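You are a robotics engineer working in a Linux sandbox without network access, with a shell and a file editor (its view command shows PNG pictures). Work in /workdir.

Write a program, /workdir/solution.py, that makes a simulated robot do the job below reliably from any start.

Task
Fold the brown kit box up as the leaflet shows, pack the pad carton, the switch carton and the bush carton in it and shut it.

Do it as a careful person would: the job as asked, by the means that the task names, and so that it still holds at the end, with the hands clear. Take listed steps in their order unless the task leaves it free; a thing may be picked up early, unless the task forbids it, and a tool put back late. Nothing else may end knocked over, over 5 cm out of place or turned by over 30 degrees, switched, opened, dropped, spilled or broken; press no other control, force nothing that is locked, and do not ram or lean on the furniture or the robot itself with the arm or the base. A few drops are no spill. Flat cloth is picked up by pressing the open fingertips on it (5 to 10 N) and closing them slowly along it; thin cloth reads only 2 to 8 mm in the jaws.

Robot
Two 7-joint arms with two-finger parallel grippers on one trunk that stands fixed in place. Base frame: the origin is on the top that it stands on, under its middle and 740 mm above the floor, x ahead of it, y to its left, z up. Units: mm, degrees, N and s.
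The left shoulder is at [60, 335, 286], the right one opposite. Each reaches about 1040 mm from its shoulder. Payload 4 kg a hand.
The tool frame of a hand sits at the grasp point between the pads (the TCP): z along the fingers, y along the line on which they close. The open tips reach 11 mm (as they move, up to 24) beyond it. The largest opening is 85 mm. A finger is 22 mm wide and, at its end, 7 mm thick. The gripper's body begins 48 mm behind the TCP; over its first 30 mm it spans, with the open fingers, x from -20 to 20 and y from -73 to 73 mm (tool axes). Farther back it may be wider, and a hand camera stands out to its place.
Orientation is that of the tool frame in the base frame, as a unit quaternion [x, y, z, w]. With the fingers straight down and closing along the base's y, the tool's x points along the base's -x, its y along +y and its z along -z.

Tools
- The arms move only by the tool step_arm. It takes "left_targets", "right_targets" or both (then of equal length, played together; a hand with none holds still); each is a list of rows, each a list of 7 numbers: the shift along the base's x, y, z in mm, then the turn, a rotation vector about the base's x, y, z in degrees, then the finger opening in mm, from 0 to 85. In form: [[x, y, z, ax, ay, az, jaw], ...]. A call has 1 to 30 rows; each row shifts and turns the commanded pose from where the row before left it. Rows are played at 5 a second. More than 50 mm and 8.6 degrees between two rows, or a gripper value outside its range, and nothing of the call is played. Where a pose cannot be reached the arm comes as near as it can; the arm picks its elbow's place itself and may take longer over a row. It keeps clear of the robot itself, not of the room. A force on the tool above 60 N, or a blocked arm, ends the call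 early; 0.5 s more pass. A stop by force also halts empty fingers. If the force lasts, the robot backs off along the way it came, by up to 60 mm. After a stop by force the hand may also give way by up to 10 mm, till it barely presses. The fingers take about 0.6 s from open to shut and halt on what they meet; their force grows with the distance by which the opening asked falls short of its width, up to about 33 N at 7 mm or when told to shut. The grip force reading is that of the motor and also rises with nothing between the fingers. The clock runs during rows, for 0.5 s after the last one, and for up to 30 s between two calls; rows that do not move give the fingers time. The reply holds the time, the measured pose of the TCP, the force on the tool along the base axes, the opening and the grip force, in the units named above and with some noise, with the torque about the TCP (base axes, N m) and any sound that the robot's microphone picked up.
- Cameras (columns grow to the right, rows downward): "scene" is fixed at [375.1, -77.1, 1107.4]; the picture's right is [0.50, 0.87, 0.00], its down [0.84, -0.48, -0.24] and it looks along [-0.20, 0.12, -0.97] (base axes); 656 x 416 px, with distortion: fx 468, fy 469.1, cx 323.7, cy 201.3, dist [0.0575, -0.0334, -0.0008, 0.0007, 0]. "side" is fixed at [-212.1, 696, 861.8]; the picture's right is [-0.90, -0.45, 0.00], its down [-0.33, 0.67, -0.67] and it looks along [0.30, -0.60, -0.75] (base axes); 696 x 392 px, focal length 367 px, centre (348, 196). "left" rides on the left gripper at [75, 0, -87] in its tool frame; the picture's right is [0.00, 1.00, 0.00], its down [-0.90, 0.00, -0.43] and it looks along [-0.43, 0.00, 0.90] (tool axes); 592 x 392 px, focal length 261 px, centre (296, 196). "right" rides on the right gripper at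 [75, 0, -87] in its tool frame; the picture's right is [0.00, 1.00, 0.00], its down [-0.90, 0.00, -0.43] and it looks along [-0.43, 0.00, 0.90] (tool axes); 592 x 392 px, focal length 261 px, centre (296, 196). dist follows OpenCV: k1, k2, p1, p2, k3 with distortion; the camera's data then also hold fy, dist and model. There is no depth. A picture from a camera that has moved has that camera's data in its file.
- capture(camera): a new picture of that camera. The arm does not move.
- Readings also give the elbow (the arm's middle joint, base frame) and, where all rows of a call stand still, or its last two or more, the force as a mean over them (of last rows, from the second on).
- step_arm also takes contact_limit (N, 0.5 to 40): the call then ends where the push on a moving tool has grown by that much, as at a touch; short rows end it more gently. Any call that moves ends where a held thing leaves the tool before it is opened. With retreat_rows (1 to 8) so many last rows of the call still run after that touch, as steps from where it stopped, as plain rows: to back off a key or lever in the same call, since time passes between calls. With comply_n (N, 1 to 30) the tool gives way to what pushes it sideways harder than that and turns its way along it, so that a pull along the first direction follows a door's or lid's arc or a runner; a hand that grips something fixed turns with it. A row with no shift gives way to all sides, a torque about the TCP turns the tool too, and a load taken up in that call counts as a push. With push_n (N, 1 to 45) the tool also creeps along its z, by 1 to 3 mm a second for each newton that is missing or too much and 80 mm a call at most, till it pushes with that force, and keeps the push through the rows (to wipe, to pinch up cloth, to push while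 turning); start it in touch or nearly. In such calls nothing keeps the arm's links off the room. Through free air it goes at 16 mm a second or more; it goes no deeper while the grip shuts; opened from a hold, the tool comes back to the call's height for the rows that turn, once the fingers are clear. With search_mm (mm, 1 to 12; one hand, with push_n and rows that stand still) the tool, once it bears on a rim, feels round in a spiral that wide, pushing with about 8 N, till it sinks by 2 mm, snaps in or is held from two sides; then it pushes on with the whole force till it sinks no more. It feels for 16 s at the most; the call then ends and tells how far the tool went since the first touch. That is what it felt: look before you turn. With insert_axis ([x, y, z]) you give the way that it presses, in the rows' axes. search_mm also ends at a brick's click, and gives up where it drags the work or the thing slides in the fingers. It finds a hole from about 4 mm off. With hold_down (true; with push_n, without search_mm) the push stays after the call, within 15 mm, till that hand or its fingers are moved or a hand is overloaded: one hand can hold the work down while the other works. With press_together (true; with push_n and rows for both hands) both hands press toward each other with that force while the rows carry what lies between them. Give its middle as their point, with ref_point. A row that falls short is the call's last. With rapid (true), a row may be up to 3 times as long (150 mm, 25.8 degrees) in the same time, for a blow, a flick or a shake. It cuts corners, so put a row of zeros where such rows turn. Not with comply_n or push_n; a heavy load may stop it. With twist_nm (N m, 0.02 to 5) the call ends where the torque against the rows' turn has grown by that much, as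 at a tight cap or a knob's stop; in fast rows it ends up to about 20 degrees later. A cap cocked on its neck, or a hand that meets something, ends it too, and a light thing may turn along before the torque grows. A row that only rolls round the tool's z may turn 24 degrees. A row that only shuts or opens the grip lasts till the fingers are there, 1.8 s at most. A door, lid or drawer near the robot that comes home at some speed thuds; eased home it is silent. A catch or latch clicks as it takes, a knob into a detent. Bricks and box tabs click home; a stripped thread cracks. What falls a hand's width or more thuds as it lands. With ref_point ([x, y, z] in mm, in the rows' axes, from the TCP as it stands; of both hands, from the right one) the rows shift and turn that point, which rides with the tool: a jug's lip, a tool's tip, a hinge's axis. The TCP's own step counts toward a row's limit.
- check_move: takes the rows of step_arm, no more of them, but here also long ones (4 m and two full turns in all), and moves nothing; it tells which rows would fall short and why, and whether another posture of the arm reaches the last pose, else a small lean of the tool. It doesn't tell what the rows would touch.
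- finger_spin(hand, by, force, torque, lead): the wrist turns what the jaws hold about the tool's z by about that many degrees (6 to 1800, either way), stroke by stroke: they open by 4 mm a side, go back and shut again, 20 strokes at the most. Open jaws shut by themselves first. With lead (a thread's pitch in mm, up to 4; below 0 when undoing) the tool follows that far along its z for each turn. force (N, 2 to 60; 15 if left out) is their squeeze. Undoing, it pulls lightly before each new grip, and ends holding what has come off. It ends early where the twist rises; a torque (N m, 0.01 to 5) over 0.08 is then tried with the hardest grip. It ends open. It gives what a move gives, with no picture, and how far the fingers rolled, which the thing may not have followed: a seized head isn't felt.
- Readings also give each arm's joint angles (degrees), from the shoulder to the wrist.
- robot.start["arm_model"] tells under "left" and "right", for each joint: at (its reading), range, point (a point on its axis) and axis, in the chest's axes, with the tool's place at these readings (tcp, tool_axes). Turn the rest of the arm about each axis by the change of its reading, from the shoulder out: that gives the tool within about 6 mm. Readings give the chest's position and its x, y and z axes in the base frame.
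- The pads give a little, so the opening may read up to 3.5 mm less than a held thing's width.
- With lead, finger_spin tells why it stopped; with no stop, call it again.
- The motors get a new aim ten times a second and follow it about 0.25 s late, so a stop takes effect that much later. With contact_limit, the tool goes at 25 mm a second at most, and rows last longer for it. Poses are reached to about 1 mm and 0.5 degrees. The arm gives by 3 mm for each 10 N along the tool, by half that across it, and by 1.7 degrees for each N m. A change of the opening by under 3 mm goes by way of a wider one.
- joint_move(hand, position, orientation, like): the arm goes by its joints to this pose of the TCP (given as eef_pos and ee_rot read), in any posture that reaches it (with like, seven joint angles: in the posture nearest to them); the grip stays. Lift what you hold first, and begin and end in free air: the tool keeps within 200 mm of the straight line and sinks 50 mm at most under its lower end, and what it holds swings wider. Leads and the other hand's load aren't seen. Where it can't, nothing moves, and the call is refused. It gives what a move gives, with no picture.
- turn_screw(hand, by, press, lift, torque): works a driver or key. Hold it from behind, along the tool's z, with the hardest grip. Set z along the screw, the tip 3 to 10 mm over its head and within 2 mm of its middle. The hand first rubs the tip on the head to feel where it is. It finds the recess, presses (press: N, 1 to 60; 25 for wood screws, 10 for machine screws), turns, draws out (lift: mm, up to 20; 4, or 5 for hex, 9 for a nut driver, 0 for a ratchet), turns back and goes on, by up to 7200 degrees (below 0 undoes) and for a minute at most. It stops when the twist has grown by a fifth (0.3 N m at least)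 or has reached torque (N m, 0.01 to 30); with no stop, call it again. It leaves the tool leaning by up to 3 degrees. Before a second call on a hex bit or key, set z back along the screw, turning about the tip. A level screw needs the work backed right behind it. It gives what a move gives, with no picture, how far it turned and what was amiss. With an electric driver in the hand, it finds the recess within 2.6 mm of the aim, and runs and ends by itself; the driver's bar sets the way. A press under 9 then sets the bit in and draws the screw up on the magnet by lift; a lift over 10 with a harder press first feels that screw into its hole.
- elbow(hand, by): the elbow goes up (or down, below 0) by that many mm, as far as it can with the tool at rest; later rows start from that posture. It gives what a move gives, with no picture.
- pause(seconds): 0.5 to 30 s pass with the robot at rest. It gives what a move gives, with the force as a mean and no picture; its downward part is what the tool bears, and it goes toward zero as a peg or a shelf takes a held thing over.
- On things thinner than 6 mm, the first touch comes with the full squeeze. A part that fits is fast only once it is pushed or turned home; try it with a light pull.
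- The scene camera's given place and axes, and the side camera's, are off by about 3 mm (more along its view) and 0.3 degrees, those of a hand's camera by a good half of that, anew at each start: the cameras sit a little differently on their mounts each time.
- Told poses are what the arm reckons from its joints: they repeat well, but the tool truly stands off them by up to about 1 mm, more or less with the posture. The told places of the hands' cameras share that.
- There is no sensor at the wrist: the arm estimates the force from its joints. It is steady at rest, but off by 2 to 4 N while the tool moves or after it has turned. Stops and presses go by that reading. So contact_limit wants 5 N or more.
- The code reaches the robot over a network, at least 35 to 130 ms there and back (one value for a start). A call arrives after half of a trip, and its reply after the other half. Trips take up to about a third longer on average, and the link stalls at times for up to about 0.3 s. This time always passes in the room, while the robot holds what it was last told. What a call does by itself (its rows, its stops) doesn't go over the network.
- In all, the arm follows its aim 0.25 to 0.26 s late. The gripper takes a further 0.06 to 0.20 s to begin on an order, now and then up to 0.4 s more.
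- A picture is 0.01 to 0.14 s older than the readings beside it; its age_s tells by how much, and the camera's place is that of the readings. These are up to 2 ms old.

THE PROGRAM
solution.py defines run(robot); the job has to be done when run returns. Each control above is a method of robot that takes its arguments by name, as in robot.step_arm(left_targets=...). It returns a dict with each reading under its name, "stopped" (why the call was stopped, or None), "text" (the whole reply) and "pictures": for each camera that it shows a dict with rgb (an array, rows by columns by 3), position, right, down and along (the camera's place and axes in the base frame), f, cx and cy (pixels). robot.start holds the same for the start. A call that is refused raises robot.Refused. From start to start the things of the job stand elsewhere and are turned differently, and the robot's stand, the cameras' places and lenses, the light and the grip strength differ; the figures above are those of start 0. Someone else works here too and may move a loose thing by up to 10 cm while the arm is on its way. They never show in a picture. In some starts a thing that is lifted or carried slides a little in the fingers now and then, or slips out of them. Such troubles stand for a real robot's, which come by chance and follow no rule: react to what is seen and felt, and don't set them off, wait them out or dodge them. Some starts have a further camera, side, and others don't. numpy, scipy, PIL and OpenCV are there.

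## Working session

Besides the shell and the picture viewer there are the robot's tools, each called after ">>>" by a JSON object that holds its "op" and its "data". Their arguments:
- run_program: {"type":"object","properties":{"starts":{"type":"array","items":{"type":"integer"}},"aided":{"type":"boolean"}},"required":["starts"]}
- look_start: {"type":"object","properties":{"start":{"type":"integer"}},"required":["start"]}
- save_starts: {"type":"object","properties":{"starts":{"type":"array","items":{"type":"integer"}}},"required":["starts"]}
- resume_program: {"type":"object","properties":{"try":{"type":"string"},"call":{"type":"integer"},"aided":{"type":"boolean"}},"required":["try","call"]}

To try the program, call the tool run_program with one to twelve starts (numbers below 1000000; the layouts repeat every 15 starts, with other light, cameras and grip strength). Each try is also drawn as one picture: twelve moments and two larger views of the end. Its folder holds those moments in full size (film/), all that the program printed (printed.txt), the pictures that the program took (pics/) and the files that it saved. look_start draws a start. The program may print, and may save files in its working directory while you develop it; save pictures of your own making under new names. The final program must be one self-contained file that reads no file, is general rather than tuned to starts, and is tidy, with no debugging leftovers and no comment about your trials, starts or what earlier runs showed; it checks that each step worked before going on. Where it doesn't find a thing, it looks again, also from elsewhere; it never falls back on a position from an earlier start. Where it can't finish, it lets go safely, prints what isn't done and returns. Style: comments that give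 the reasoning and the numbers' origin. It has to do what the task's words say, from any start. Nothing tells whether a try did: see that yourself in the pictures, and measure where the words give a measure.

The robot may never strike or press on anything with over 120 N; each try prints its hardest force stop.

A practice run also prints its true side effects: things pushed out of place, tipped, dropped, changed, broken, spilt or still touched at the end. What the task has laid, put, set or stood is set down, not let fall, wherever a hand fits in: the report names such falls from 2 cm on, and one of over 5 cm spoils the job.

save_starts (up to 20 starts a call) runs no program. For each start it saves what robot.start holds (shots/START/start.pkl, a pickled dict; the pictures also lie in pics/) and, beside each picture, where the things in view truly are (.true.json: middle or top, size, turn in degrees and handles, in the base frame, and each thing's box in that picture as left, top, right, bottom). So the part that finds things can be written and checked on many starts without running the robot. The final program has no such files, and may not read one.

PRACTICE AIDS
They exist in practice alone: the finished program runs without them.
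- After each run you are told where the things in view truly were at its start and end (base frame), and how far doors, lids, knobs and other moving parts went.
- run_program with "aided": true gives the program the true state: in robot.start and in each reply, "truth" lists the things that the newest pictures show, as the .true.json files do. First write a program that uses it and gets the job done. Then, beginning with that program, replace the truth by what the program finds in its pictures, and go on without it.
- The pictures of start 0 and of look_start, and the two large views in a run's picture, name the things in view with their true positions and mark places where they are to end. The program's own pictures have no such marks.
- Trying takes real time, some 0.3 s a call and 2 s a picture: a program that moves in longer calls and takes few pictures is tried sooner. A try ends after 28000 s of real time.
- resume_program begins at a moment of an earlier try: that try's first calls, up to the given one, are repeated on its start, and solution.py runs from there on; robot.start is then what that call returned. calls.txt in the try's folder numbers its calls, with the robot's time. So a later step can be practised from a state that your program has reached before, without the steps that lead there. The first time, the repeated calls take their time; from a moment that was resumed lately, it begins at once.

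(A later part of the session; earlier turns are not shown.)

```bash
cd /workdir && sed -n '/^class Hands/,$p' solution.py | tail -n +421
```

```text
        finally:
            if self.gauge("flap", 16, sweep("flap", 0, 50)) < 24 and self.angles["back wall"] < 8:
                self.stages.insert(0, [HANDLE])

    def rock_back(self, step):
        """Stand the box on its floor again, unless it has come down by itself."""
        self.hands_off()
        self.see_box()
        if self.angles["floor"]:
            job = rock_job(self.angles, step.name, step.top)
            self.clear_away(self.box.to_base(job.card[job.card[:, 2] < 30]), 8, [self.box])
            place, paths = self.box, [path for path, merit in zip(job.paths, job.merit) if merit > 1]
            hand, k = self.alone([list(map(place.pose, path)) for path in paths])
            self.still_there(place)
            self.go(hand, paths[k], mm=10, rest=3)
            self.withdraw(hand)
            if not any(self.spot_box() and not self.angles["floor"] for _ in self.looks(self.box.to_base(87 * Y))):
                raise Trouble("the box still lies on its lid")
        self.inspect("back wall", step.result["back wall"], 20, sweep("back wall", 10, 70))

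    def pack(self, step):
        """Bring a carton into its lane, and those before it back into theirs if they were knocked."""
        names = list(SLOTS)[:list(SLOTS).index(step.name) + 1]
        for hand in HANDS:
            self.withdraw(hand)
        self.see_box()
        self.see_cartons()
        for _ in range(8):
            astray = list(itertools.filterfalse(self.is_packed, names))
            if not astray:
                return
            crowding = len(astray) > 1 and self.in_box(astray[-1])
            moved = astray[-1] if crowding else astray[0]
            self.advance(moved, crowding)
            if self.in_box(moved):  # the hand's camera is now right over the box
                self.spot_box()
                for name in filter(self.in_box, names):
                    self.see_carton(name)
        raise Unreachable("the %s carton doesn't get into the box" % step.name)

    def advance(self, name, out):
        """Take a carton to its lane, or else to a spot where it can be gripped anew, or else just
        clear of what hems it in."""
        pad = self.box.from_base(self.cartons["pad"].p)[0] - SLOTS["pad"]
        slot = Place(SLOTS[name] + pad / 2 * self.is_packed("pad"), 3, 90)
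        carton = self.cartons[name]
        goal, on_side = (self.box.pose(carton.at(slot, CARD, roll)) for roll in (0, 90))
        ways = [lambda: self.move_carton(name, [goal]), lambda: self.put_aside(name, [self.box], goal),
                lambda: self.put_aside(name, [self.box])]
        if not (out or carton.flat) and carton.size[1] < 40:  # between the walls it can't be righted
            ways.append(lambda: self.move_carton(name, [on_side]))
        for way in ways[1:] if out else ways:
            with contextlib.suppress(Unreachable):
                return way()
        self.draw_clear(name)

    def shut(self, step):
        """The rear hand swings the lid over and then opens: one finger stays on the lid, the other
        backs the back wall. The front hand tucks the flap in while the lid is pressed home."""
        rear, way, k = self.engage(shut_job(self.angles, step.name, step.top))
        front, tucker, start = OTHER[rear], TUCKERS[k], lid_slope(self.angles)

        def on_flap(lid, flap, gap=0):
            slope = 90 - lid
            return tucker.at(*((-173.4, 52.9) + link(163, slope) + link(27, slope - flap)
                               + link(CARD / 2 + gap, slope - flap + 90)))

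        # The front hand keeps the box from sliding till the lid is pressed more down than forward.
        self.go(front, [tucker.at(20, 36), tucker.at(2, 36)], mm=20)
        self.go(rear, [way.behind(start, 30)] + way.swing(start), mm=20)
        self.go(rear, [way.on_lid(45, 105), way.on_lid(55, 84)], mm=8)
        self.go(rear, [way.on_lid(55, 80, 85), way.on_lid(66, 76, 85), way.on_lid(66, 81, 85)], mm=8)
        # At 97 degrees the flap's edge just clears the front wall.
        self.go(front, [tucker.at(50, 36), tucker.at(50, 110), on_flap(66, 58, 10)], mm=20)
        self.go(rear, [way.on_lid(66, 83, 85)])
        self.go(front, [on_flap(66, flap) for flap in np.linspace(60, 109, 7)])
        short = self.insist(front, on_flap(66, 109))
        self.go(rear, [way.on_lid(71, 81, 85)], mm=4)
        self.go(front, [shifted(on_flap(lid, 109), short) for lid in (70, 74, 77.5)], mm=6)
        self.go(rear, [way.on_lid(79, 78, 85)], mm=4)
        self.go(front, [shifted(on_flap(77.5, 109), -25 * Y)], mm=6)
        self.go(rear, [way.on_lid(step.top + 1.5, 76, 85)], mm=4)
        self.wait(SET_TIME)
        self.go(rear, [shifted(way.on_lid(90, 70, 85), 10 * Z), shifted(way.on_lid(90, 60, 85), 90 * Z)], mm=15)
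        self.go(front, [tucker.at(40, 130)], mm=20)
        self.angles.update(step.result)
        ajar = itertools.product(range(16, 90, 2), range(10, 60, 7), [64])
        down = [(89, lid, 88 if lid > 80 else 55) for lid in range(60, 97)]
        self.inspect("lid", 91, 85, [{**self.angles, **dict(zip(LID, state))} for state in [*ajar, *down]])

    def work(self):
        """Go through the stages. A step that fails is begun again from a fresh look."""
        doers = {fold_job: self.fold, ear_job: self.fold_ear, roll_job: self.roll_over,
                 raise_job: self.raise_back, rock_job: self.rock_back, pack_job: self.pack, shut_job: self.shut}
        failures, elsewhere = 0, False
        while self.stages:
            try:
                step = self.arrange(self.stages, elsewhere)
                doers[step.job](step)
            except Trouble as why:
                failures, elsewhere = failures + 1, isinstance(why, Unreachable)
                if failures > 9:
                    raise
                print("Trying again, as %s." % why)
                self.hands_off()
                if isinstance(why, Blocked):
                    self.room.barred.append(why.goal)
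                if isinstance(why, Blocked) or failures > 3:  # that untangles the arms and frees the view
                    self.go_home()
                continue
            failures, elsewhere = 0, False
            self.room.barred.clear()
            self.stages[0].remove(step)
            self.stages = [stage for stage in self.stages if stage]


def run(robot):
    packer = Packer(robot)
    try:
        packer.survey()
        packer.work()
        packer.go_home()
        print("The box is folded, packed and shut.")
    except Exception as why:  # whatever the fault, the hands have to let go
        left = dict.fromkeys(step.name + " carton" * (step.job is pack_job)
                             for stage in packer.stages for step in stage if step.job is not rock_job)
        print("Giving up: %s. Not done: %s." % (why, ", ".join(left) or "the arms' way home"))
        with contextlib.suppress(robot.Refused):
            packer.hands_off()
```

```bash
cd /workdir && head -5 runs/059_start137/calls.txt; for s in 136 137 140 141 145; do echo == $s; grep -i -n "left the tool\|thud\|stopped" runs/059_start$s/calls.txt | head -5; done; grep -n -i "start [0-9]\|run [0-9]\|trial\|debug\|dev\b\|open(\|pickle\|truth" solution.py
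```

```text
1 1.1 s pause
2 1.2 s capture
3 1.4 s capture
4 1.6 s capture
5 1.8 s capture
== 136
== 137
== 140
== 141
== 145
```

>>> {"op": "run_program", "data": {"starts": [146,147,150,153,152,160,161,162,163,165,168,159]}}

```text
start 146: the program ran to its end; ended at 860 s after 545 calls; force stops 0; side effects: none; picture: runs/060_start146/film.png
truly, at the start (base frame, mm): brown kit box middle [314.0, 388.0, 2.0], turned 108.0 degrees; pad carton middle [601.0, 575.0, 10.0], turned 160.0 degrees; brown kit box inside top [312.0, 387.0, 3.0], turned 108.0 degrees; switch carton middle [396.0, 738.0, 13.0], turned -76.0 degrees; bush carton middle [430.0, 632.0, 10.0], turned -24.0 degrees; leaflet middle [502.0, 101.0, 133.0], turned -133.0 degrees; brown kit box left side middle [352.0, 271.0, 2.0], turned to 0.0 degrees (shut 90.0, open 0.0); brown kit box left front ear middle [459.0, 306.0, 2.0], turned to -0.0 degrees (shut 90.0, open 0.0); brown kit box left back ear middle [245.0, 236.0, 2.0], turned to 0.0 degrees (shut 90.0, open 0.0); brown kit box right side middle [276.0, 505.0, 2.0], turned to 0.0 degrees (shut 90.0, open 0.0); brown kit box right front ear middle [383.0, 540.0, 2.0], turned to -0.0 degrees (shut 90.0, open 0.0); brown kit box right back ear middle [169.0, 470.0, 2.0], turned to 0.0 degrees (shut 90.0, open 0.0); brown kit box front wall middle [422.0, 423.0, 2.0], turned to -0.0 degrees (shut 90.0, open 0.0); brown kit box left lid wing middle [135.0, 211.0, 2.0], turned to 0.0 degrees (shut 90.0, open 0.0); brown kit box wall top middle [450.0, 432.0, 2.0], turned to -0.0 degrees (shut 90.0, open 0.0); brown kit box inner wall middle [478.0, 441.0, 2.0], turned to -0.0 degrees (shut 90.0, open 0.0)
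truly, at the end (base frame, mm): leaflet middle [502.0, 101.0, 133.0], turned -133.0 degrees; brown kit box wall top middle [327.0, 265.0, 55.0], turned to 88.8 degrees (shut 90.0, open 0.0); brown kit box front wall middle [328.0, 262.0, 28.0], turned to 89.5 degrees (shut 90.0, open 0.0); brown kit box inner wall middle [326.0, 269.0, 29.0], turned to 90.5 degrees (shut 90.0, open 0.0); brown kit box lid flap middle [324.0, 273.0, 31.0], turned to 86.8 degrees (shut 90.0, open 0.0); brown kit box lid middle [294.0, 349.0, 54.0], turned to 92.9 degrees (shut 90.0, open 0.0); brown kit box right lid wing middle [380.0, 380.0, 33.0], turned to 93.5 degrees (shut 90.0, open 0.0); brown kit box right side middle [386.0, 378.0, 28.0], turned to 90.1 degrees (shut 90.0, open 0.0); brown kit box left side middle [207.0, 307.0, 28.0], turned to 89.6 degrees (shut 90.0, open 0.0)
truly, parts that move: brown kit box left side turns from 90 (shut) to 0 (open) degrees: 0 at the start, 0 to 156.1 on the way, 89.6 at the end; brown kit box left front ear turns from 90 (shut) to 0 (open) degrees: -0 at the start, -62.6 to 145.2 on the way, 89.6 at the end; brown kit box left back ear turns from 90 (shut) to 0 (open) degrees: 0 at the start, -62.5 to 152.6 on the way, 89.5 at the end; brown kit box right side turns from 90 (shut) to 0 (open) degrees: 0 at the start, 0 to 157.8 on the way, 90.1 at the end; brown kit box right front ear turns from 90 (shut) to 0 (open) degrees: -0 at the start, -67.8 to 144.4 on the way, 89.6 at the end; brown kit box right back ear turns from 90 (shut) to 0 (open) degrees: 0 at the start, -67.8 to 151.4 on the way, 89.5 at the end; brown kit box front wall turns from 90 (shut) to 0 (open) degrees: -0 at the start, -0.1 to 90.6 on the way, 89.5 at the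 end; brown kit box left lid wing turns from 90 (shut) to 0 (open) degrees: 0 at the start, 0 to 160.6 on the way, 93 at the end
The box is folded, packed and shut.

start 147: the program ran to its end; ended at 1072 s after 637 calls; force stops 0; side effects: none; picture: runs/060_start147/film.png
truly, at the start (base frame, mm): brown kit box middle [102.0, 167.0, 2.0], turned -5.0 degrees; pad carton middle [50.0, -113.0, 10.0], turned 151.0 degrees; brown kit box inside top [102.0, 169.0, 3.0], turned -5.0 degrees; switch carton middle [136.0, -211.0, 13.0], turned 3.0 degrees; bush carton middle [219.0, -101.0, 10.0], turned 162.0 degrees; brown kit box right back ear middle [235.0, 268.0, 2.0], turned to 0.0 degrees (shut 90.0, open 0.0); brown kit box right front ear middle [214.0, 44.0, 2.0], turned to -0.0 degrees (shut 90.0, open 0.0); brown kit box right lid wing middle [235.0, 381.0, 2.0], turned to 0.0 degrees (shut 90.0, open 0.0); brown kit box right side middle [225.0, 156.0, 2.0], turned to 0.0 degrees (shut 90.0, open 0.0)
truly, at the end (base frame, mm): brown kit box middle [202.0, 204.0, 2.0], turned -166.0 degrees; brown kit box left side middle [296.0, 228.0, 28.0], turned to 89.6 degrees (shut 90.0, open 0.0); brown kit box left lid wing middle [291.0, 223.0, 33.0], turned to 94.0 degrees (shut 90.0, open 0.0); brown kit box lid middle [204.0, 197.0, 54.0], turned to 92.7 degrees (shut 90.0, open 0.0); brown kit box wall top middle [182.0, 285.0, 55.0], turned to 84.5 degrees (shut 90.0, open 0.0); brown kit box lid flap middle [184.0, 277.0, 31.0], turned to 87.0 degrees (shut 90.0, open 0.0); brown kit box inner wall middle [183.0, 281.0, 29.0], turned to 94.7 degrees (shut 90.0, open 0.0); brown kit box back wall middle [224.0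, 119.0, 28.0], turned to 87.6 degrees (shut 90.0, open 0.0); brown kit box front wall middle [181.0, 288.0, 28.0], turned to 89.5 degrees (shut 90.0, open 0.0)
truly, parts that move: brown kit box right back ear turns from 90 (shut) to 0 (open) degrees: 0 at the start, -54.8 to 151.5 on the way, 89.5 at the end; brown kit box right front ear turns from 90 (shut) to 0 (open) degrees: -0 at the start, -54.9 to 145.1 on the way, 89.6 at the end; brown kit box right lid wing turns from 90 (shut) to 0 (open) degrees: 0 at the start, 0 to 162.7 on the way, 94.4 at the end; brown kit box right side turns from 90 (shut) to 0 (open) degrees: 0 at the start, 0 to 153.8 on the way, 89.5 at the end; brown kit box inner wall turns from 90 (shut) to 0 (open) degrees: -0 at the start, -0 to 127.7 on the way, 94.7 at the end; brown kit box wall top turns from 90 (shut) to 0 (open) degrees: -0 at the start, -0 to 89 on the way, 84.5 at the end; brown kit box front wall turns from 90 (shut) to 0 (open) degrees: -0 at the start, -0.1 to 90.6 on the way, 89.5 at the end; brown kit box left front ear turns from 90 (shut) to 0 (open) degrees: -0 at the start, -68.8 to 143.7 on the way, 89.6 at the end
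Trying again, as the pad carton didn't get to its place.
The box is folded, packed and shut.

start 150: the program ran to its end; ended at 90 s after 41 calls; force stops 0; side effects: none; picture: runs/060_start150/film.png
truly, at the start (base frame, mm): brown kit box middle [52.0, 162.0, 2.0], turned -4.0 degrees; pad carton middle [25.0, -186.0, 10.0], turned 47.0 degrees; brown kit box inside top [52.0, 163.0, 3.0], turned -4.0 degrees; switch carton middle [191.0, -61.0, 13.0], turned 117.0 degrees; bush carton middle [140.0, -169.0, 10.0], turned -41.0 degrees
truly, at the end (base frame, mm): brown kit box middle [52.0, 162.0, 2.0], turned -4.0 degrees; pad carton middle [25.0, -186.0, 10.0], turned 47.0 degrees; brown kit box inside top [52.0, 163.0, 3.0], turned -4.0 degrees; switch carton middle [191.0, -61.0, 13.0], turned 117.0 degrees; bush carton middle [140.0, -169.0, 10.0], turned -41.0 degrees
Giving up: the leaflet, the bench or the flat box can't be found. Not done: left side, right side, left front ear, right front ear, front wall, left back ear, right back ear, flap, back wall, left wing, right wing, pad carton, switch carton, bush carton, lid.

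start 153: the program ran to its end; ended at 1088 s after 685 calls; force stops 0; side effects: none; picture: runs/060_start153/film.png
truly, at the start (base frame, mm): brown kit box middle [223.0, 270.0, 2.0], turned 136.0 degrees; pad carton middle [410.0, 511.0, 10.0], turned 24.0 degrees; brown kit box inside top [222.0, 268.0, 3.0], turned 136.0 degrees; switch carton middle [208.0, 522.0, 13.0], turned 160.0 degrees; bush carton middle [340.0, 572.0, 10.0], turned 104.0 degrees; leaflet middle [378.0, 64.0, 133.0], turned -134.0 degrees; brown kit box left back ear middle [234.0, 103.0, 2.0], turned to 0.0 degrees (shut 90.0, open 0.0); brown kit box left side middle [312.0, 185.0, 2.0], turned to 0.0 degrees (shut 90.0, open 0.0); brown kit box left lid wing middle [149.0, 29.0, 2.0], turned to 0.0 degrees (shut 90.0, open 0.0); brown kit box left front ear middle [389.0, 266.0, 2.0], turned to -0.0 degrees (shut 90.0, open 0.0); brown kit box inner wall middle [342.0, 395.0, 2.0], turned to -0.0 degrees (shut 90.0, open 0.0); brown kit box wall top middle [321.0, 373.0, 2.0], turned to -0.0 degrees (shut 90.0, open 0.0); brown kit box back wall middle [145.0, 188.0, 2.0], turned to -0.0 degrees (shut 90.0, open 0.0); brown kit box right front ear middle [211.0, 436.0, 2.0], turned to -0.0 degrees (shut 90.0, open 0.0)
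truly, at the end (base frame, mm): brown kit box inside top [265.0, 303.0, 3.0], turned 1.0 degrees; leaflet middle [378.0, 64.0, 133.0], turned -134.0 degrees; brown kit box wall top middle [266.0, 218.0, 55.0], turned to 88.2 degrees (shut 90.0, open 0.0); brown kit box front wall middle [266.0, 214.0, 28.0], turned to 89.5 degrees (shut 90.0, open 0.0); brown kit box inner wall middle [266.0, 221.0, 29.0], turned to 91.0 degrees (shut 90.0, open 0.0); brown kit box lid flap middle [266.0, 226.0, 31.0], turned to 86.8 degrees (shut 90.0, open 0.0); brown kit box right lid wing middle [355.0, 306.0, 33.0], turned to 94.2 degrees (shut 90.0, open 0.0); brown kit box lid middle [265.0, 308.0, 54.0], turned to 93.0 degrees (shut 90.0, open 0.0); brown kit box right side middle [361.0, 303.0, 28.0], turned to 90.0 degrees (shut 90.0, open 0.0); brown kit box back wall middle [263.0, 389.0, 28.0], turned to 87.7 degrees (shut 90.0, open 0.0)
truly, parts that move: brown kit box left back ear turns from 90 (shut) to 0 (open) degrees: 0 at the start, -67.2 to 151.6 on the way, 89.5 at the end; brown kit box left side turns from 90 (shut) to 0 (open) degrees: 0 at the start, 0 to 157.6 on the way, 89.4 at the end; brown kit box left lid wing turns from 90 (shut) to 0 (open) degrees: 0 at the start, 0 to 159.8 on the way, 92.6 at the end; brown kit box left front ear turns from 90 (shut) to 0 (open) degrees: -0 at the start, -67.2 to 147 on the way, 89.6 at the end; brown kit box inner wall turns from 90 (shut) to 0 (open) degrees: -0 at the start, -0 to 127.4 on the way, 91 at the end; brown kit box wall top turns from 90 (shut) to 0 (open) degrees: -0 at the start, -0 to 91.6 on the way, 88.2 at the end; brown kit box back wall turns from 90 (shut) to 0 (open) degrees: -0 at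 the start, -0.3 to 90.5 on the way, 87.7 at the end; brown kit box right front ear turns from 90 (shut) to 0 (open) degrees: -0 at the start, -61 to 146.8 on the way, 89.6 at the end
The box is folded, packed and shut.

start 152: the program ran to its end; ended at 1122 s after 643 calls; force stops 0; side effects: none; picture: runs/060_start152/film.png
truly, at the start (base frame, mm): brown kit box middle [145.0, -140.0, 2.0], turned 2.0 degrees; pad carton middle [35.0, -564.0, 10.0], turned 75.0 degrees; brown kit box inside top [145.0, -138.0, 3.0], turned 2.0 degrees; switch carton middle [180.0, -418.0, 13.0], turned -165.0 degrees; bush carton middle [178.0, -551.0, 10.0], turned 155.0 degrees; brown kit box right back ear middle [265.0, -24.0, 2.0], turned to 0.0 degrees (shut 90.0, open 0.0); brown kit box right side middle [268.0, -137.0, 2.0], turned to 0.0 degrees (shut 90.0, open 0.0); brown kit box right lid wing middle [251.0, 88.0, 2.0], turned to 0.0 degrees (shut 90.0, open 0.0); brown kit box right front ear middle [271.0, -249.0, 2.0], turned to -0.0 degrees (shut 90.0, open 0.0); brown kit box back wall middle [142.0, -27.0, 2.0], turned to -0.0 degrees (shut 90.0, open 0.0); brown kit box lid middle [139.0, 81.0, 2.0], turned to 0.0 degrees (shut 90.0, open 0.0); brown kit box front wall middle [148.0, -253.0, 2.0], turned to -0.0 degrees (shut 90.0, open 0.0); brown kit box wall top middle [148.0, -283.0, 2.0], turned to -0.0 degrees (shut 90.0, open 0.0); brown kit box lid flap middle [136.0, 185.0, 2.0], turned to 0.0 degrees (shut 90.0, open 0.0); brown kit box inner wall middle [149.0, -313.0, 2.0], turned to -0.0 degrees (shut 90.0, open 0.0); brown kit box left back ear middle [19.0, -31.0, 2.0], turned to 0.0 degrees (shut 90.0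, open 0.0)
truly, at the end (base frame, mm): brown kit box right lid wing middle [269.0, -187.0, 33.0], turned to 94.0 degrees (shut 90.0, open 0.0); brown kit box right side middle [275.0, -191.0, 28.0], turned to 89.8 degrees (shut 90.0, open 0.0); brown kit box back wall middle [184.0, -97.0, 28.0], turned to 87.7 degrees (shut 90.0, open 0.0); brown kit box lid middle [179.0, -177.0, 53.0], turned to 93.1 degrees (shut 90.0, open 0.0); brown kit box wall top middle [172.0, -268.0, 55.0], turned to 86.6 degrees (shut 90.0, open 0.0); brown kit box lid flap middle [173.0, -259.0, 30.0], turned to 86.7 degrees (shut 90.0, open 0.0); brown kit box inner wall middle [173.0, -264.0, 29.0], turned to 92.6 degrees (shut 90.0, open 0.0); brown kit box front wall middle [172.0, -271.0, 28.0], turned to 89.5 degrees (shut 90.0, open 0.0); brown kit box left side middle [82.0, -177.0, 28.0], turned to 89.4 degrees (shut 90.0, open 0.0)
truly, parts that move: brown kit box right back ear turns from 90 (shut) to 0 (open) degrees: 0 at the start, -66.9 to 150.3 on the way, 89.5 at the end; brown kit box right side turns from 90 (shut) to 0 (open) degrees: 0 at the start, 0 to 157.5 on the way, 89.8 at the end; brown kit box right lid wing turns from 90 (shut) to 0 (open) degrees: 0 at the start, 0 to 161.9 on the way, 94 at the end; brown kit box right front ear turns from 90 (shut) to 0 (open) degrees: -0 at the start, -67 to 145.1 on the way, 89.6 at the end; brown kit box back wall turns from 90 (shut) to 0 (open) degrees: -0 at the start, -0.1 to 90.5 on the way, 87.7 at the end; brown kit box lid turns from 90 (shut) to 0 (open) degrees: 0 at the start, -0.8 to 93.1 on the way, 93.1 at the end; brown kit box front wall turns from 90 (shut) to 0 (open) degrees: -0 at the start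, -0.1 to 90.6 on the way, 89.5 at the end; brown kit box wall top turns from 90 (shut) to 0 (open) degrees: -0 at the start, -0 to 89.2 on the way, 86.6 at the end
The box is folded, packed and shut.

start 160: the program ran to its end; ended at 1357 s after 796 calls; force stops 0; side effects: none; picture: runs/060_start160/film.png
truly, at the start (base frame, mm): brown kit box middle [55.0, 159.0, 2.0], turned 3.0 degrees; pad carton middle [79.0, -111.0, 10.0], turned -3.0 degrees; brown kit box inside top [55.0, 161.0, 3.0], turned 3.0 degrees; switch carton middle [156.0, -178.0, 13.0], turned -178.0 degrees; bush carton middle [215.0, -42.0, 10.0], turned -39.0 degrees; brown kit box right front ear middle [184.0, 54.0, 2.0], turned to -0.0 degrees (shut 90.0, open 0.0); brown kit box right back ear middle [172.0, 278.0, 2.0], turned to 0.0 degrees (shut 90.0, open 0.0); brown kit box right lid wing middle [156.0, 390.0, 2.0], turned to 0.0 degrees (shut 90.0, open 0.0)
truly, at the end (base frame, mm): brown kit box middle [97.0, -142.0, 2.0], turned -66.0 degrees; brown kit box back wall middle [177.0, -106.0, 28.0], turned to 87.7 degrees (shut 90.0, open 0.0); brown kit box lid middle [103.0, -139.0, 53.0], turned to 93.0 degrees (shut 90.0, open 0.0); brown kit box right side middle [136.0, -230.0, 28.0], turned to 89.5 degrees (shut 90.0, open 0.0)
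truly, parts that move: brown kit box right front ear turns from 90 (shut) to 0 (open) degrees: -0 at the start, -61.6 to 147.1 on the way, 89.6 at the end; brown kit box right back ear turns from 90 (shut) to 0 (open) degrees: 0 at the start, -61.5 to 150.2 on the way, 89.5 at the end; brown kit box right lid wing turns from 90 (shut) to 0 (open) degrees: 0 at the start, 0 to 161.2 on the way, 93.4 at the end; brown kit box right side turns from 90 (shut) to 0 (open) degrees: 0 at the start, 0 to 155.8 on the way, 89.5 at the end; brown kit box back wall turns from 90 (shut) to 0 (open) degrees: -0 at the start, -0.3 to 90.5 on the way, 87.7 at the end; brown kit box left side turns from 90 (shut) to 0 (open) degrees: 0 at the start, 0 to 158 on the way, 89.4 at the end; brown kit box left back ear turns from 90 (shut) to 0 (open) degrees: 0 at the start, -68.8 to 148.3 on the way, 89.5 at the end; brown kit box front wall turns from 90 (shut) to 0 (open) degrees: -0 at the start, -0.1 to 90.6 on the way, 89.5 at the end
Trying again, as the pad carton didn't get to its place.
Trying again, as the bush carton isn't where it was.
The box is folded, packed and shut.

start 161: the program ran to its end; ended at 845 s after 531 calls; force stops 0; side effects: none; picture: runs/060_start161/film.png
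truly, at the start (base frame, mm): brown kit box middle [314.0, 388.0, 2.0], turned 108.0 degrees; pad carton middle [601.0, 575.0, 10.0], turned 160.0 degrees; brown kit box inside top [312.0, 387.0, 3.0], turned 108.0 degrees; switch carton middle [396.0, 738.0, 13.0], turned -76.0 degrees; bush carton middle [430.0, 632.0, 10.0], turned -24.0 degrees; leaflet middle [502.0, 101.0, 133.0], turned -133.0 degrees; brown kit box right front ear middle [383.0, 540.0, 2.0], turned to -0.0 degrees (shut 90.0, open 0.0); brown kit box right side middle [276.0, 505.0, 2.0], turned to 0.0 degrees (shut 90.0, open 0.0); brown kit box inner wall middle [478.0, 441.0, 2.0], turned to -0.0 degrees (shut 90.0, open 0.0); brown kit box wall top middle [450.0, 432.0, 2.0], turned to -0.0 degrees (shut 90.0, open 0.0); brown kit box front wall middle [422.0, 423.0, 2.0], turned to -0.0 degrees (shut 90.0, open 0.0); brown kit box left side middle [352.0, 271.0, 2.0], turned to 0.0 degrees (shut 90.0, open 0.0); brown kit box left back ear middle [245.0, 236.0, 2.0], turned to 0.0 degrees (shut 90.0, open 0.0); brown kit box right back ear middle [169.0, 470.0, 2.0], turned to 0.0 degrees (shut 90.0, open 0.0); brown kit box left front ear middle [459.0, 306.0, 2.0], turned to -0.0 degrees (shut 90.0, open 0.0); brown kit box left lid wing middle [135.0, 211.0, 2.0], turned to 0.0 degrees (shut 90.0, open 0.0)
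truly, at the end (base frame, mm): brown kit box middle [286.0, 321.0, 2.0], turned 21.0 degrees; brown kit box inside top [285.0, 322.0, 3.0], turned 21.0 degrees; leaflet middle [502.0, 101.0, 133.0], turned -133.0 degrees; brown kit box wall top middle [316.0, 243.0, 55.0], turned to 89.5 degrees (shut 90.0, open 0.0); brown kit box front wall middle [317.0, 240.0, 28.0], turned to 89.5 degrees (shut 90.0, open 0.0); brown kit box inner wall middle [315.0, 246.0, 29.0], turned to 89.8 degrees (shut 90.0, open 0.0); brown kit box lid flap middle [313.0, 250.0, 31.0], turned to 86.9 degrees (shut 90.0, open 0.0); brown kit box right lid wing middle [369.0, 357.0, 33.0], turned to 93.9 degrees (shut 90.0, open 0.0); brown kit box right side middle [376.0, 356.0, 28.0], turned to 89.6 degrees (shut 90.0, open 0.0); brown kit box back wall middle [254.0, 402.0, 28.0], turned to 87.6 degrees (shut 90.0, open 0.0); brown kit box lid middle [283.0, 327.0, 54.0], turned to 92.8 degrees (shut 90.0, open 0.0); brown kit box left lid wing middle [200.0, 291.0, 33.0], turned to 92.5 degrees (shut 90.0, open 0.0); brown kit box left side middle [196.0, 285.0, 28.0], turned to 89.4 degrees (shut 90.0, open 0.0)
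truly, parts that move: brown kit box right front ear turns from 90 (shut) to 0 (open) degrees: -0 at the start, -67 to 143.7 on the way, 89.6 at the end; brown kit box right side turns from 90 (shut) to 0 (open) degrees: 0 at the start, 0 to 157.5 on the way, 89.6 at the end; brown kit box inner wall turns from 90 (shut) to 0 (open) degrees: -0 at the start, -0 to 125.6 on the way, 89.8 at the end; brown kit box wall top turns from 90 (shut) to 0 (open) degrees: -0 at the start, -0 to 91.5 on the way, 89.5 at the end; brown kit box front wall turns from 90 (shut) to 0 (open) degrees: -0 at the start, -0.1 to 90.6 on the way, 89.5 at the end; brown kit box left side turns from 90 (shut) to 0 (open) degrees: 0 at the start, 0 to 157.9 on the way, 89.4 at the end; brown kit box left back ear turns from 90 (shut) to 0 (open) degrees: 0 at the start, -68.3 to 150.5 on the way, 89.5 at the end; brown kit box right back ear turns from 90 (shut) to 0 (open) degrees: 0 at the start, -66.9 to 149.2 on the way, 89.5 at the end
The box is folded, packed and shut.

start 162: the program ran to its end; ended at 1124 s after 651 calls; force stops 0; side effects: none; picture: runs/060_start162/film.png
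truly, at the start (base frame, mm): brown kit box middle [102.0, 167.0, 2.0], turned -5.0 degrees; pad carton middle [50.0, -113.0, 10.0], turned 151.0 degrees; brown kit box inside top [102.0, 169.0, 3.0], turned -5.0 degrees; switch carton middle [136.0, -211.0, 13.0], turned 3.0 degrees; bush carton middle [219.0, -101.0, 10.0], turned 162.0 degrees; brown kit box right back ear middle [235.0, 268.0, 2.0], turned to 0.0 degrees (shut 90.0, open 0.0); brown kit box right front ear middle [214.0, 44.0, 2.0], turned to -0.0 degrees (shut 90.0, open 0.0); brown kit box right side middle [225.0, 156.0, 2.0], turned to 0.0 degrees (shut 90.0, open 0.0); brown kit box right lid wing middle [235.0, 381.0, 2.0], turned to 0.0 degrees (shut 90.0, open 0.0); brown kit box back wall middle [112.0, 280.0, 2.0], turned to -0.0 degrees (shut 90.0, open 0.0); brown kit box lid middle [122.0, 388.0, 2.0], turned to 0.0 degrees (shut 90.0, open 0.0); brown kit box inner wall middle [86.0, -4.0, 2.0], turned to -0.0 degrees (shut 90.0, open 0.0)
truly, at the end (base frame, mm): brown kit box right back ear middle [176.0, 17.0, 28.0], turned to 89.5 degrees (shut 90.0, open 0.0); brown kit box back wall middle [210.0, 75.0, 28.0], turned to 87.6 degrees (shut 90.0, open 0.0); brown kit box left lid wing middle [175.0, 194.0, 34.0], turned to 92.3 degrees (shut 90.0, open 0.0); brown kit box left side middle [174.0, 201.0, 28.0], turned to 89.3 degrees (shut 90.0, open 0.0); brown kit box lid middle [137.0, 111.0, 54.0], turned to 92.4 degrees (shut 90.0, open 0.0); brown kit box right lid wing middle [94.0, 31.0, 34.0], turned to 94.0 degrees (shut 90.0, open 0.0); brown kit box right side middle [88.0, 28.0, 28.0], turned to 89.7 degrees (shut 90.0, open 0.0); brown kit box wall top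 middle [56.0, 151.0, 55.0], turned to 85.9 degrees (shut 90.0, open 0.0)
truly, parts that move: brown kit box right back ear turns from 90 (shut) to 0 (open) degrees: 0 at the start, -68.9 to 149.2 on the way, 89.5 at the end; brown kit box right front ear turns from 90 (shut) to 0 (open) degrees: -0 at the start, -69 to 143.6 on the way, 89.6 at the end; brown kit box right side turns from 90 (shut) to 0 (open) degrees: 0 at the start, 0 to 158.1 on the way, 89.7 at the end; brown kit box right lid wing turns from 90 (shut) to 0 (open) degrees: 0 at the start, 0 to 162.6 on the way, 94 at the end; brown kit box back wall turns from 90 (shut) to 0 (open) degrees: -0 at the start, -0.1 to 90.5 on the way, 87.6 at the end; brown kit box lid turns from 90 (shut) to 0 (open) degrees: 0 at the start, -0.9 to 92.4 on the way, 92.4 at the end; brown kit box inner wall turns from 90 (shut) to 0 (open) degrees: -0 at the start, -0 to 128.6 on the way, 93.3 at the end; brown kit box wall top turns from 90 (shut) to 0 (open) degrees: -0 at the start, -0 to 88.6 on the way, 85.9 at the end
The box is folded, packed and shut.

start 163: the program ran to its end; ended at 930 s after 578 calls; force stops 0; side effects: none; picture: runs/060_start163/film.png
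truly, at the start (base frame, mm): brown kit box middle [206.0, 135.0, 2.0], turned -12.0 degrees; pad carton middle [80.0, -203.0, 10.0], turned -146.0 degrees; brown kit box inside top [206.0, 137.0, 3.0], turned -12.0 degrees; switch carton middle [175.0, -103.0, 13.0], turned 60.0 degrees; bush carton middle [221.0, -196.0, 10.0], turned 143.0 degrees; brown kit box right side middle [326.0, 109.0, 2.0], turned to -0.0 degrees (shut 90.0, open 0.0); brown kit box right back ear middle [350.0, 219.0, 2.0], turned to 0.0 degrees (shut 90.0, open 0.0); brown kit box right front ear middle [301.0, -1.0, 2.0], turned to -0.0 degrees (shut 90.0, open 0.0); brown kit box right lid wing middle [364.0, 330.0, 2.0], turned to 0.0 degrees (shut 90.0, open 0.0); brown kit box back wall middle [230.0, 246.0, 2.0], turned to -0.0 degrees (shut 90.0, open 0.0); brown kit box front wall middle [181.0, 25.0, 2.0], turned to -0.0 degrees (shut 90.0, open 0.0); brown kit box lid middle [253.0, 351.0, 2.0], turned to -0.0 degrees (shut 90.0, open 0.0); brown kit box wall top middle [175.0, -4.0, 2.0], turned to -0.0 degrees (shut 90.0, open 0.0); brown kit box inner wall middle [168.0, -33.0, 2.0], turned to -0.0 degrees (shut 90.0, open 0.0)
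truly, at the end (base frame, mm): brown kit box back wall middle [217.0, 109.0, 28.0], turned to 87.6 degrees (shut 90.0, open 0.0); brown kit box right back ear middle [190.0, 47.0, 28.0], turned to 89.5 degrees (shut 90.0, open 0.0); brown kit box lid middle [142.0, 137.0, 54.0], turned to 92.5 degrees (shut 90.0, open 0.0); brown kit box left lid wing middle [169.0, 223.0, 34.0], turned to 94.6 degrees (shut 90.0, open 0.0); brown kit box left side middle [168.0, 230.0, 28.0], turned to 89.3 degrees (shut 90.0, open 0.0); brown kit box right lid wing middle [108.0, 53.0, 34.0], turned to 94.3 degrees (shut 90.0, open 0.0); brown kit box right side middle [102.0, 48.0, 28.0], turned to 89.7 degrees (shut 90.0, open 0.0)
truly, parts that move: brown kit box right side turns from 90 (shut) to 0 (open) degrees: -0 at the start, -0 to 158.4 on the way, 89.7 at the end; brown kit box right back ear turns from 90 (shut) to 0 (open) degrees: 0 at the start, -70 to 149.3 on the way, 89.5 at the end; brown kit box right front ear turns from 90 (shut) to 0 (open) degrees: -0 at the start, -70 to 146.1 on the way, 89.6 at the end; brown kit box right lid wing turns from 90 (shut) to 0 (open) degrees: 0 at the start, 0 to 163.1 on the way, 94.3 at the end; brown kit box back wall turns from 90 (shut) to 0 (open) degrees: -0 at the start, -0.1 to 90.5 on the way, 87.6 at the end; brown kit box front wall turns from 90 (shut) to 0 (open) degrees: -0 at the start, -0.1 to 90.6 on the way, 89.5 at the end; brown kit box lid turns from 90 (shut) to 0 (open) degrees: -0 at the start, -1 to 92.5 on the way, 92.5 at the end; brown kit box wall top turns from 90 (shut) to 0 (open) degrees: -0 at the start, -0 to 88.5 on the way, 85.3 at the end
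The box is folded, packed and shut.

start 165: the program ran to its end; ended at 1362 s after 766 calls; force stops 0; side effects: none; picture: runs/060_start165/film.png
truly, at the start (base frame, mm): brown kit box middle [52.0, 162.0, 2.0], turned -4.0 degrees; pad carton middle [25.0, -186.0, 10.0], turned 47.0 degrees; brown kit box inside top [52.0, 163.0, 3.0], turned -4.0 degrees; switch carton middle [191.0, -61.0, 13.0], turned 117.0 degrees; bush carton middle [140.0, -169.0, 10.0], turned -41.0 degrees; brown kit box right front ear middle [166.0, 40.0, 2.0], turned to -0.0 degrees (shut 90.0, open 0.0); brown kit box right side middle [175.0, 152.0, 2.0], turned to 0.0 degrees (shut 90.0, open 0.0); brown kit box right back ear middle [183.0, 265.0, 2.0], turned to 0.0 degrees (shut 90.0, open 0.0)
truly, at the end (base frame, mm): brown kit box right lid wing middle [163.0, -213.0, 33.0], turned to 94.1 degrees (shut 90.0, open 0.0); brown kit box right side middle [163.0, -220.0, 28.0], turned to 89.7 degrees (shut 90.0, open 0.0); brown kit box right back ear middle [213.0, -147.0, 28.0], turned to 89.5 degrees (shut 90.0, open 0.0); brown kit box back wall middle [176.0, -91.0, 28.0], turned to 87.7 degrees (shut 90.0, open 0.0); brown kit box lid middle [111.0, -138.0, 53.0], turned to 93.2 degrees (shut 90.0, open 0.0); brown kit box right front ear middle [79.0, -246.0, 28.0], turned to 89.6 degrees (shut 90.0, open 0.0)
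truly, parts that move: brown kit box right front ear turns from 90 (shut) to 0 (open) degrees: -0 at the start, -67.1 to 144.1 on the way, 89.6 at the end; brown kit box right side turns from 90 (shut) to 0 (open) degrees: 0 at the start, 0 to 157.5 on the way, 89.7 at the end; brown kit box right back ear turns from 90 (shut) to 0 (open) degrees: 0 at the start, -67.1 to 151.9 on the way, 89.5 at the end; brown kit box inner wall turns from 90 (shut) to 0 (open) degrees: -0 at the start, -0 to 125.3 on the way, 93.9 at the end; brown kit box wall top turns from 90 (shut) to 0 (open) degrees: -0 at the start, -0 to 88.8 on the way, 85.3 at the end; brown kit box front wall turns from 90 (shut) to 0 (open) degrees: -0 at the start, -0.1 to 90.6 on the way, 89.5 at the end; brown kit box left front ear turns from 90 (shut) to 0 (open) degrees: -0 at the start, -63.4 to 145.3 on the way, 89.6 at the end; brown kit box left side turns from 90 (shut) to 0 (open) degrees: 0 at the start, 0 to 156.4 on the way, 89.4 at the end
Trying again, as the bush carton didn't get to its place.
Trying again, as the pad carton didn't get to its place.
The box is folded, packed and shut.

start 168: the program ran to its end; ended at 1093 s after 681 calls; force stops 0; side effects: none; picture: runs/060_start168/film.png
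truly, at the start (base frame, mm): brown kit box middle [223.0, 270.0, 2.0], turned 136.0 degrees; pad carton middle [410.0, 511.0, 10.0], turned 24.0 degrees; brown kit box inside top [222.0, 268.0, 3.0], turned 136.0 degrees; switch carton middle [208.0, 522.0, 13.0], turned 160.0 degrees; bush carton middle [340.0, 572.0, 10.0], turned 104.0 degrees; leaflet middle [378.0, 58.0, 133.0], turned -134.0 degrees; brown kit box left side middle [312.0, 185.0, 2.0], turned to 0.0 degrees (shut 90.0, open 0.0); brown kit box left front ear middle [389.0, 266.0, 2.0], turned to -0.0 degrees (shut 90.0, open 0.0); brown kit box left back ear middle [234.0, 103.0, 2.0], turned to 0.0 degrees (shut 90.0, open 0.0); brown kit box inner wall middle [342.0, 395.0, 2.0], turned to -0.0 degrees (shut 90.0, open 0.0); brown kit box wall top middle [321.0, 373.0, 2.0], turned to -0.0 degrees (shut 90.0, open 0.0); brown kit box right front ear middle [211.0, 436.0, 2.0], turned to -0.0 degrees (shut 90.0, open 0.0); brown kit box front wall middle [301.0, 352.0, 2.0], turned to -0.0 degrees (shut 90.0, open 0.0); brown kit box left lid wing middle [149.0, 29.0, 2.0], turned to 0.0 degrees (shut 90.0, open 0.0); brown kit box back wall middle [145.0, 188.0, 2.0], turned to -0.0 degrees (shut 90.0, open 0.0)
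truly, at the end (base frame, mm): brown kit box middle [263.0, 307.0, 2.0], turned 5.0 degrees; leaflet middle [378.0, 58.0, 133.0], turned -134.0 degrees; brown kit box wall top middle [271.0, 224.0, 55.0], turned to 88.7 degrees (shut 90.0, open 0.0); brown kit box front wall middle [271.0, 221.0, 28.0], turned to 89.5 degrees (shut 90.0, open 0.0); brown kit box lid flap middle [270.0, 232.0, 33.0], turned to 87.5 degrees (shut 90.0, open 0.0); brown kit box inner wall middle [271.0, 228.0, 29.0], turned to 90.5 degrees (shut 90.0, open 0.0); brown kit box right back ear middle [323.0, 396.0, 28.0], turned to 89.5 degrees (shut 90.0, open 0.0); brown kit box right lid wing middle [354.0, 319.0, 34.0], turned to 93.4 degrees (shut 90.0, open 0.0); brown kit box right side middle [360.0, 316.0, 28.0], turned to 89.7 degrees (shut 90.0, open 0.0); brown kit box lid middle [263.0, 314.0, 55.0], turned to 92.2 degrees (shut 90.0, open 0.0); brown kit box back wall middle [256.0, 394.0, 28.0], turned to 87.6 degrees (shut 90.0, open 0.0); brown kit box left lid wing middle [173.0, 303.0, 34.0], turned to 92.9 degrees (shut 90.0, open 0.0); brown kit box left side middle [167.0, 298.0, 28.0], turned to 89.3 degrees (shut 90.0, open 0.0)
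truly, parts that move: brown kit box left side turns from 90 (shut) to 0 (open) degrees: 0 at the start, 0 to 153.7 on the way, 89.3 at the end; brown kit box left front ear turns from 90 (shut) to 0 (open) degrees: -0 at the start, -54.4 to 146.5 on the way, 89.6 at the end; brown kit box left back ear turns from 90 (shut) to 0 (open) degrees: 0 at the start, -54.3 to 154.3 on the way, 89.5 at the end; brown kit box inner wall turns from 90 (shut) to 0 (open) degrees: -0 at the start, -0 to 125 on the way, 90.5 at the end; brown kit box wall top turns from 90 (shut) to 0 (open) degrees: -0 at the start, -0 to 91 on the way, 88.7 at the end; brown kit box right front ear turns from 90 (shut) to 0 (open) degrees: -0 at the start, -57.4 to 145.8 on the way, 89.6 at the end; brown kit box front wall turns from 90 (shut) to 0 (open) degrees: -0 at the start, -0.1 to 90.6 on the way, 89.5 at the end; brown kit box left lid wing turns from 90 (shut) to 0 (open) degrees: 0 at the start, 0 to 160.2 on the way, 92.9 at the end
The box is folded, packed and shut.

start 159: the program ran to its end; ended at 972 s after 607 calls; force stops 0; side effects: none; picture: runs/060_start159/film.png
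truly, at the start (base frame, mm): brown kit box middle [203.0, 127.0, 2.0], turned -9.0 degrees; pad carton middle [13.0, -109.0, 10.0], turned -87.0 degrees; brown kit box inside top [204.0, 129.0, 3.0], turned -9.0 degrees; switch carton middle [125.0, -213.0, 13.0], turned -52.0 degrees; bush carton middle [267.0, -141.0, 10.0], turned 166.0 degrees; brown kit box right side middle [325.0, 107.0, 2.0], turned to -0.0 degrees (shut 90.0, open 0.0); brown kit box right back ear middle [343.0, 218.0, 2.0], turned to 0.0 degrees (shut 90.0, open 0.0); brown kit box right front ear middle [307.0, -4.0, 2.0], turned to -0.0 degrees (shut 90.0, open 0.0); brown kit box right lid wing middle [351.0, 331.0, 2.0], turned to 0.0 degrees (shut 90.0, open 0.0); brown kit box back wall middle [222.0, 239.0, 2.0], turned to -0.0 degrees (shut 90.0, open 0.0); brown kit box front wall middle [185.0, 15.0, 2.0], turned to -0.0 degrees (shut 90.0, open 0.0); brown kit box lid middle [239.0, 345.0, 2.0], turned to 0.0 degrees (shut 90.0, open 0.0); brown kit box wall top middle [180.0, -14.0, 2.0], turned to -0.0 degrees (shut 90.0, open 0.0); brown kit box inner wall middle [176.0, -43.0, 2.0], turned to -0.0 degrees (shut 90.0, open 0.0); brown kit box left side middle [82.0, 147.0, 2.0], turned to 0.0 degrees (shut 90.0, open 0.0); brown kit box left back ear middle [100.0, 258.0, 2.0], turned to 0.0 degrees (shut 90.0, open 0.0)
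truly, at the end (base frame, mm): brown kit box middle [135.0, 121.0, 2.0], turned -121.0 degrees; brown kit box back wall middle [210.0, 76.0, 28.0], turned to 87.7 degrees (shut 90.0, open 0.0); brown kit box left side middle [184.0, 204.0, 28.0], turned to 89.7 degrees (shut 90.0, open 0.0); brown kit box lid middle [141.0, 117.0, 53.0], turned to 93.1 degrees (shut 90.0, open 0.0); brown kit box right back ear middle [172.0, 20.0, 28.0], turned to 89.6 degrees (shut 90.0, open 0.0); brown kit box right lid wing middle [92.0, 41.0, 33.0], turned to 93.0 degrees (shut 90.0, open 0.0); brown kit box wall top middle [63.0, 164.0, 55.0], turned to 85.9 degrees (shut 90.0, open 0.0); brown kit box right side middle [85.0, 38.0, 28.0], turned to 89.4 degrees (shut 90.0, open 0.0); brown kit box inner wall middle [66.0, 162.0, 29.0], turned to 93.3 degrees (shut 90.0, open 0.0); brown kit box front wall middle [60.0, 165.0, 28.0], turned to 89.5 degrees (shut 90.0, open 0.0)
truly, parts that move: brown kit box right side turns from 90 (shut) to 0 (open) degrees: -0 at the start, -0 to 157.6 on the way, 89.4 at the end; brown kit box right back ear turns from 90 (shut) to 0 (open) degrees: 0 at the start, -67.4 to 150.9 on the way, 89.6 at the end; brown kit box right front ear turns from 90 (shut) to 0 (open) degrees: -0 at the start, -67.4 to 144.5 on the way, 89.6 at the end; brown kit box right lid wing turns from 90 (shut) to 0 (open) degrees: 0 at the start, 0 to 161.1 on the way, 93 at the end; brown kit box back wall turns from 90 (shut) to 0 (open) degrees: -0 at the start, -0.1 to 90.5 on the way, 87.7 at the end; brown kit box front wall turns from 90 (shut) to 0 (open) degrees: -0 at the start, -0.1 to 90.6 on the way, 89.5 at the end; brown kit box lid turns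 from 90 (shut) to 0 (open) degrees: 0 at the start, -0.9 to 93.1 on the way, 93.1 at the end; brown kit box wall top turns from 90 (shut) to 0 (open) degrees: -0 at the start, -0 to 89.2 on the way, 85.9 at the end
The box is folded, packed and shut.
```

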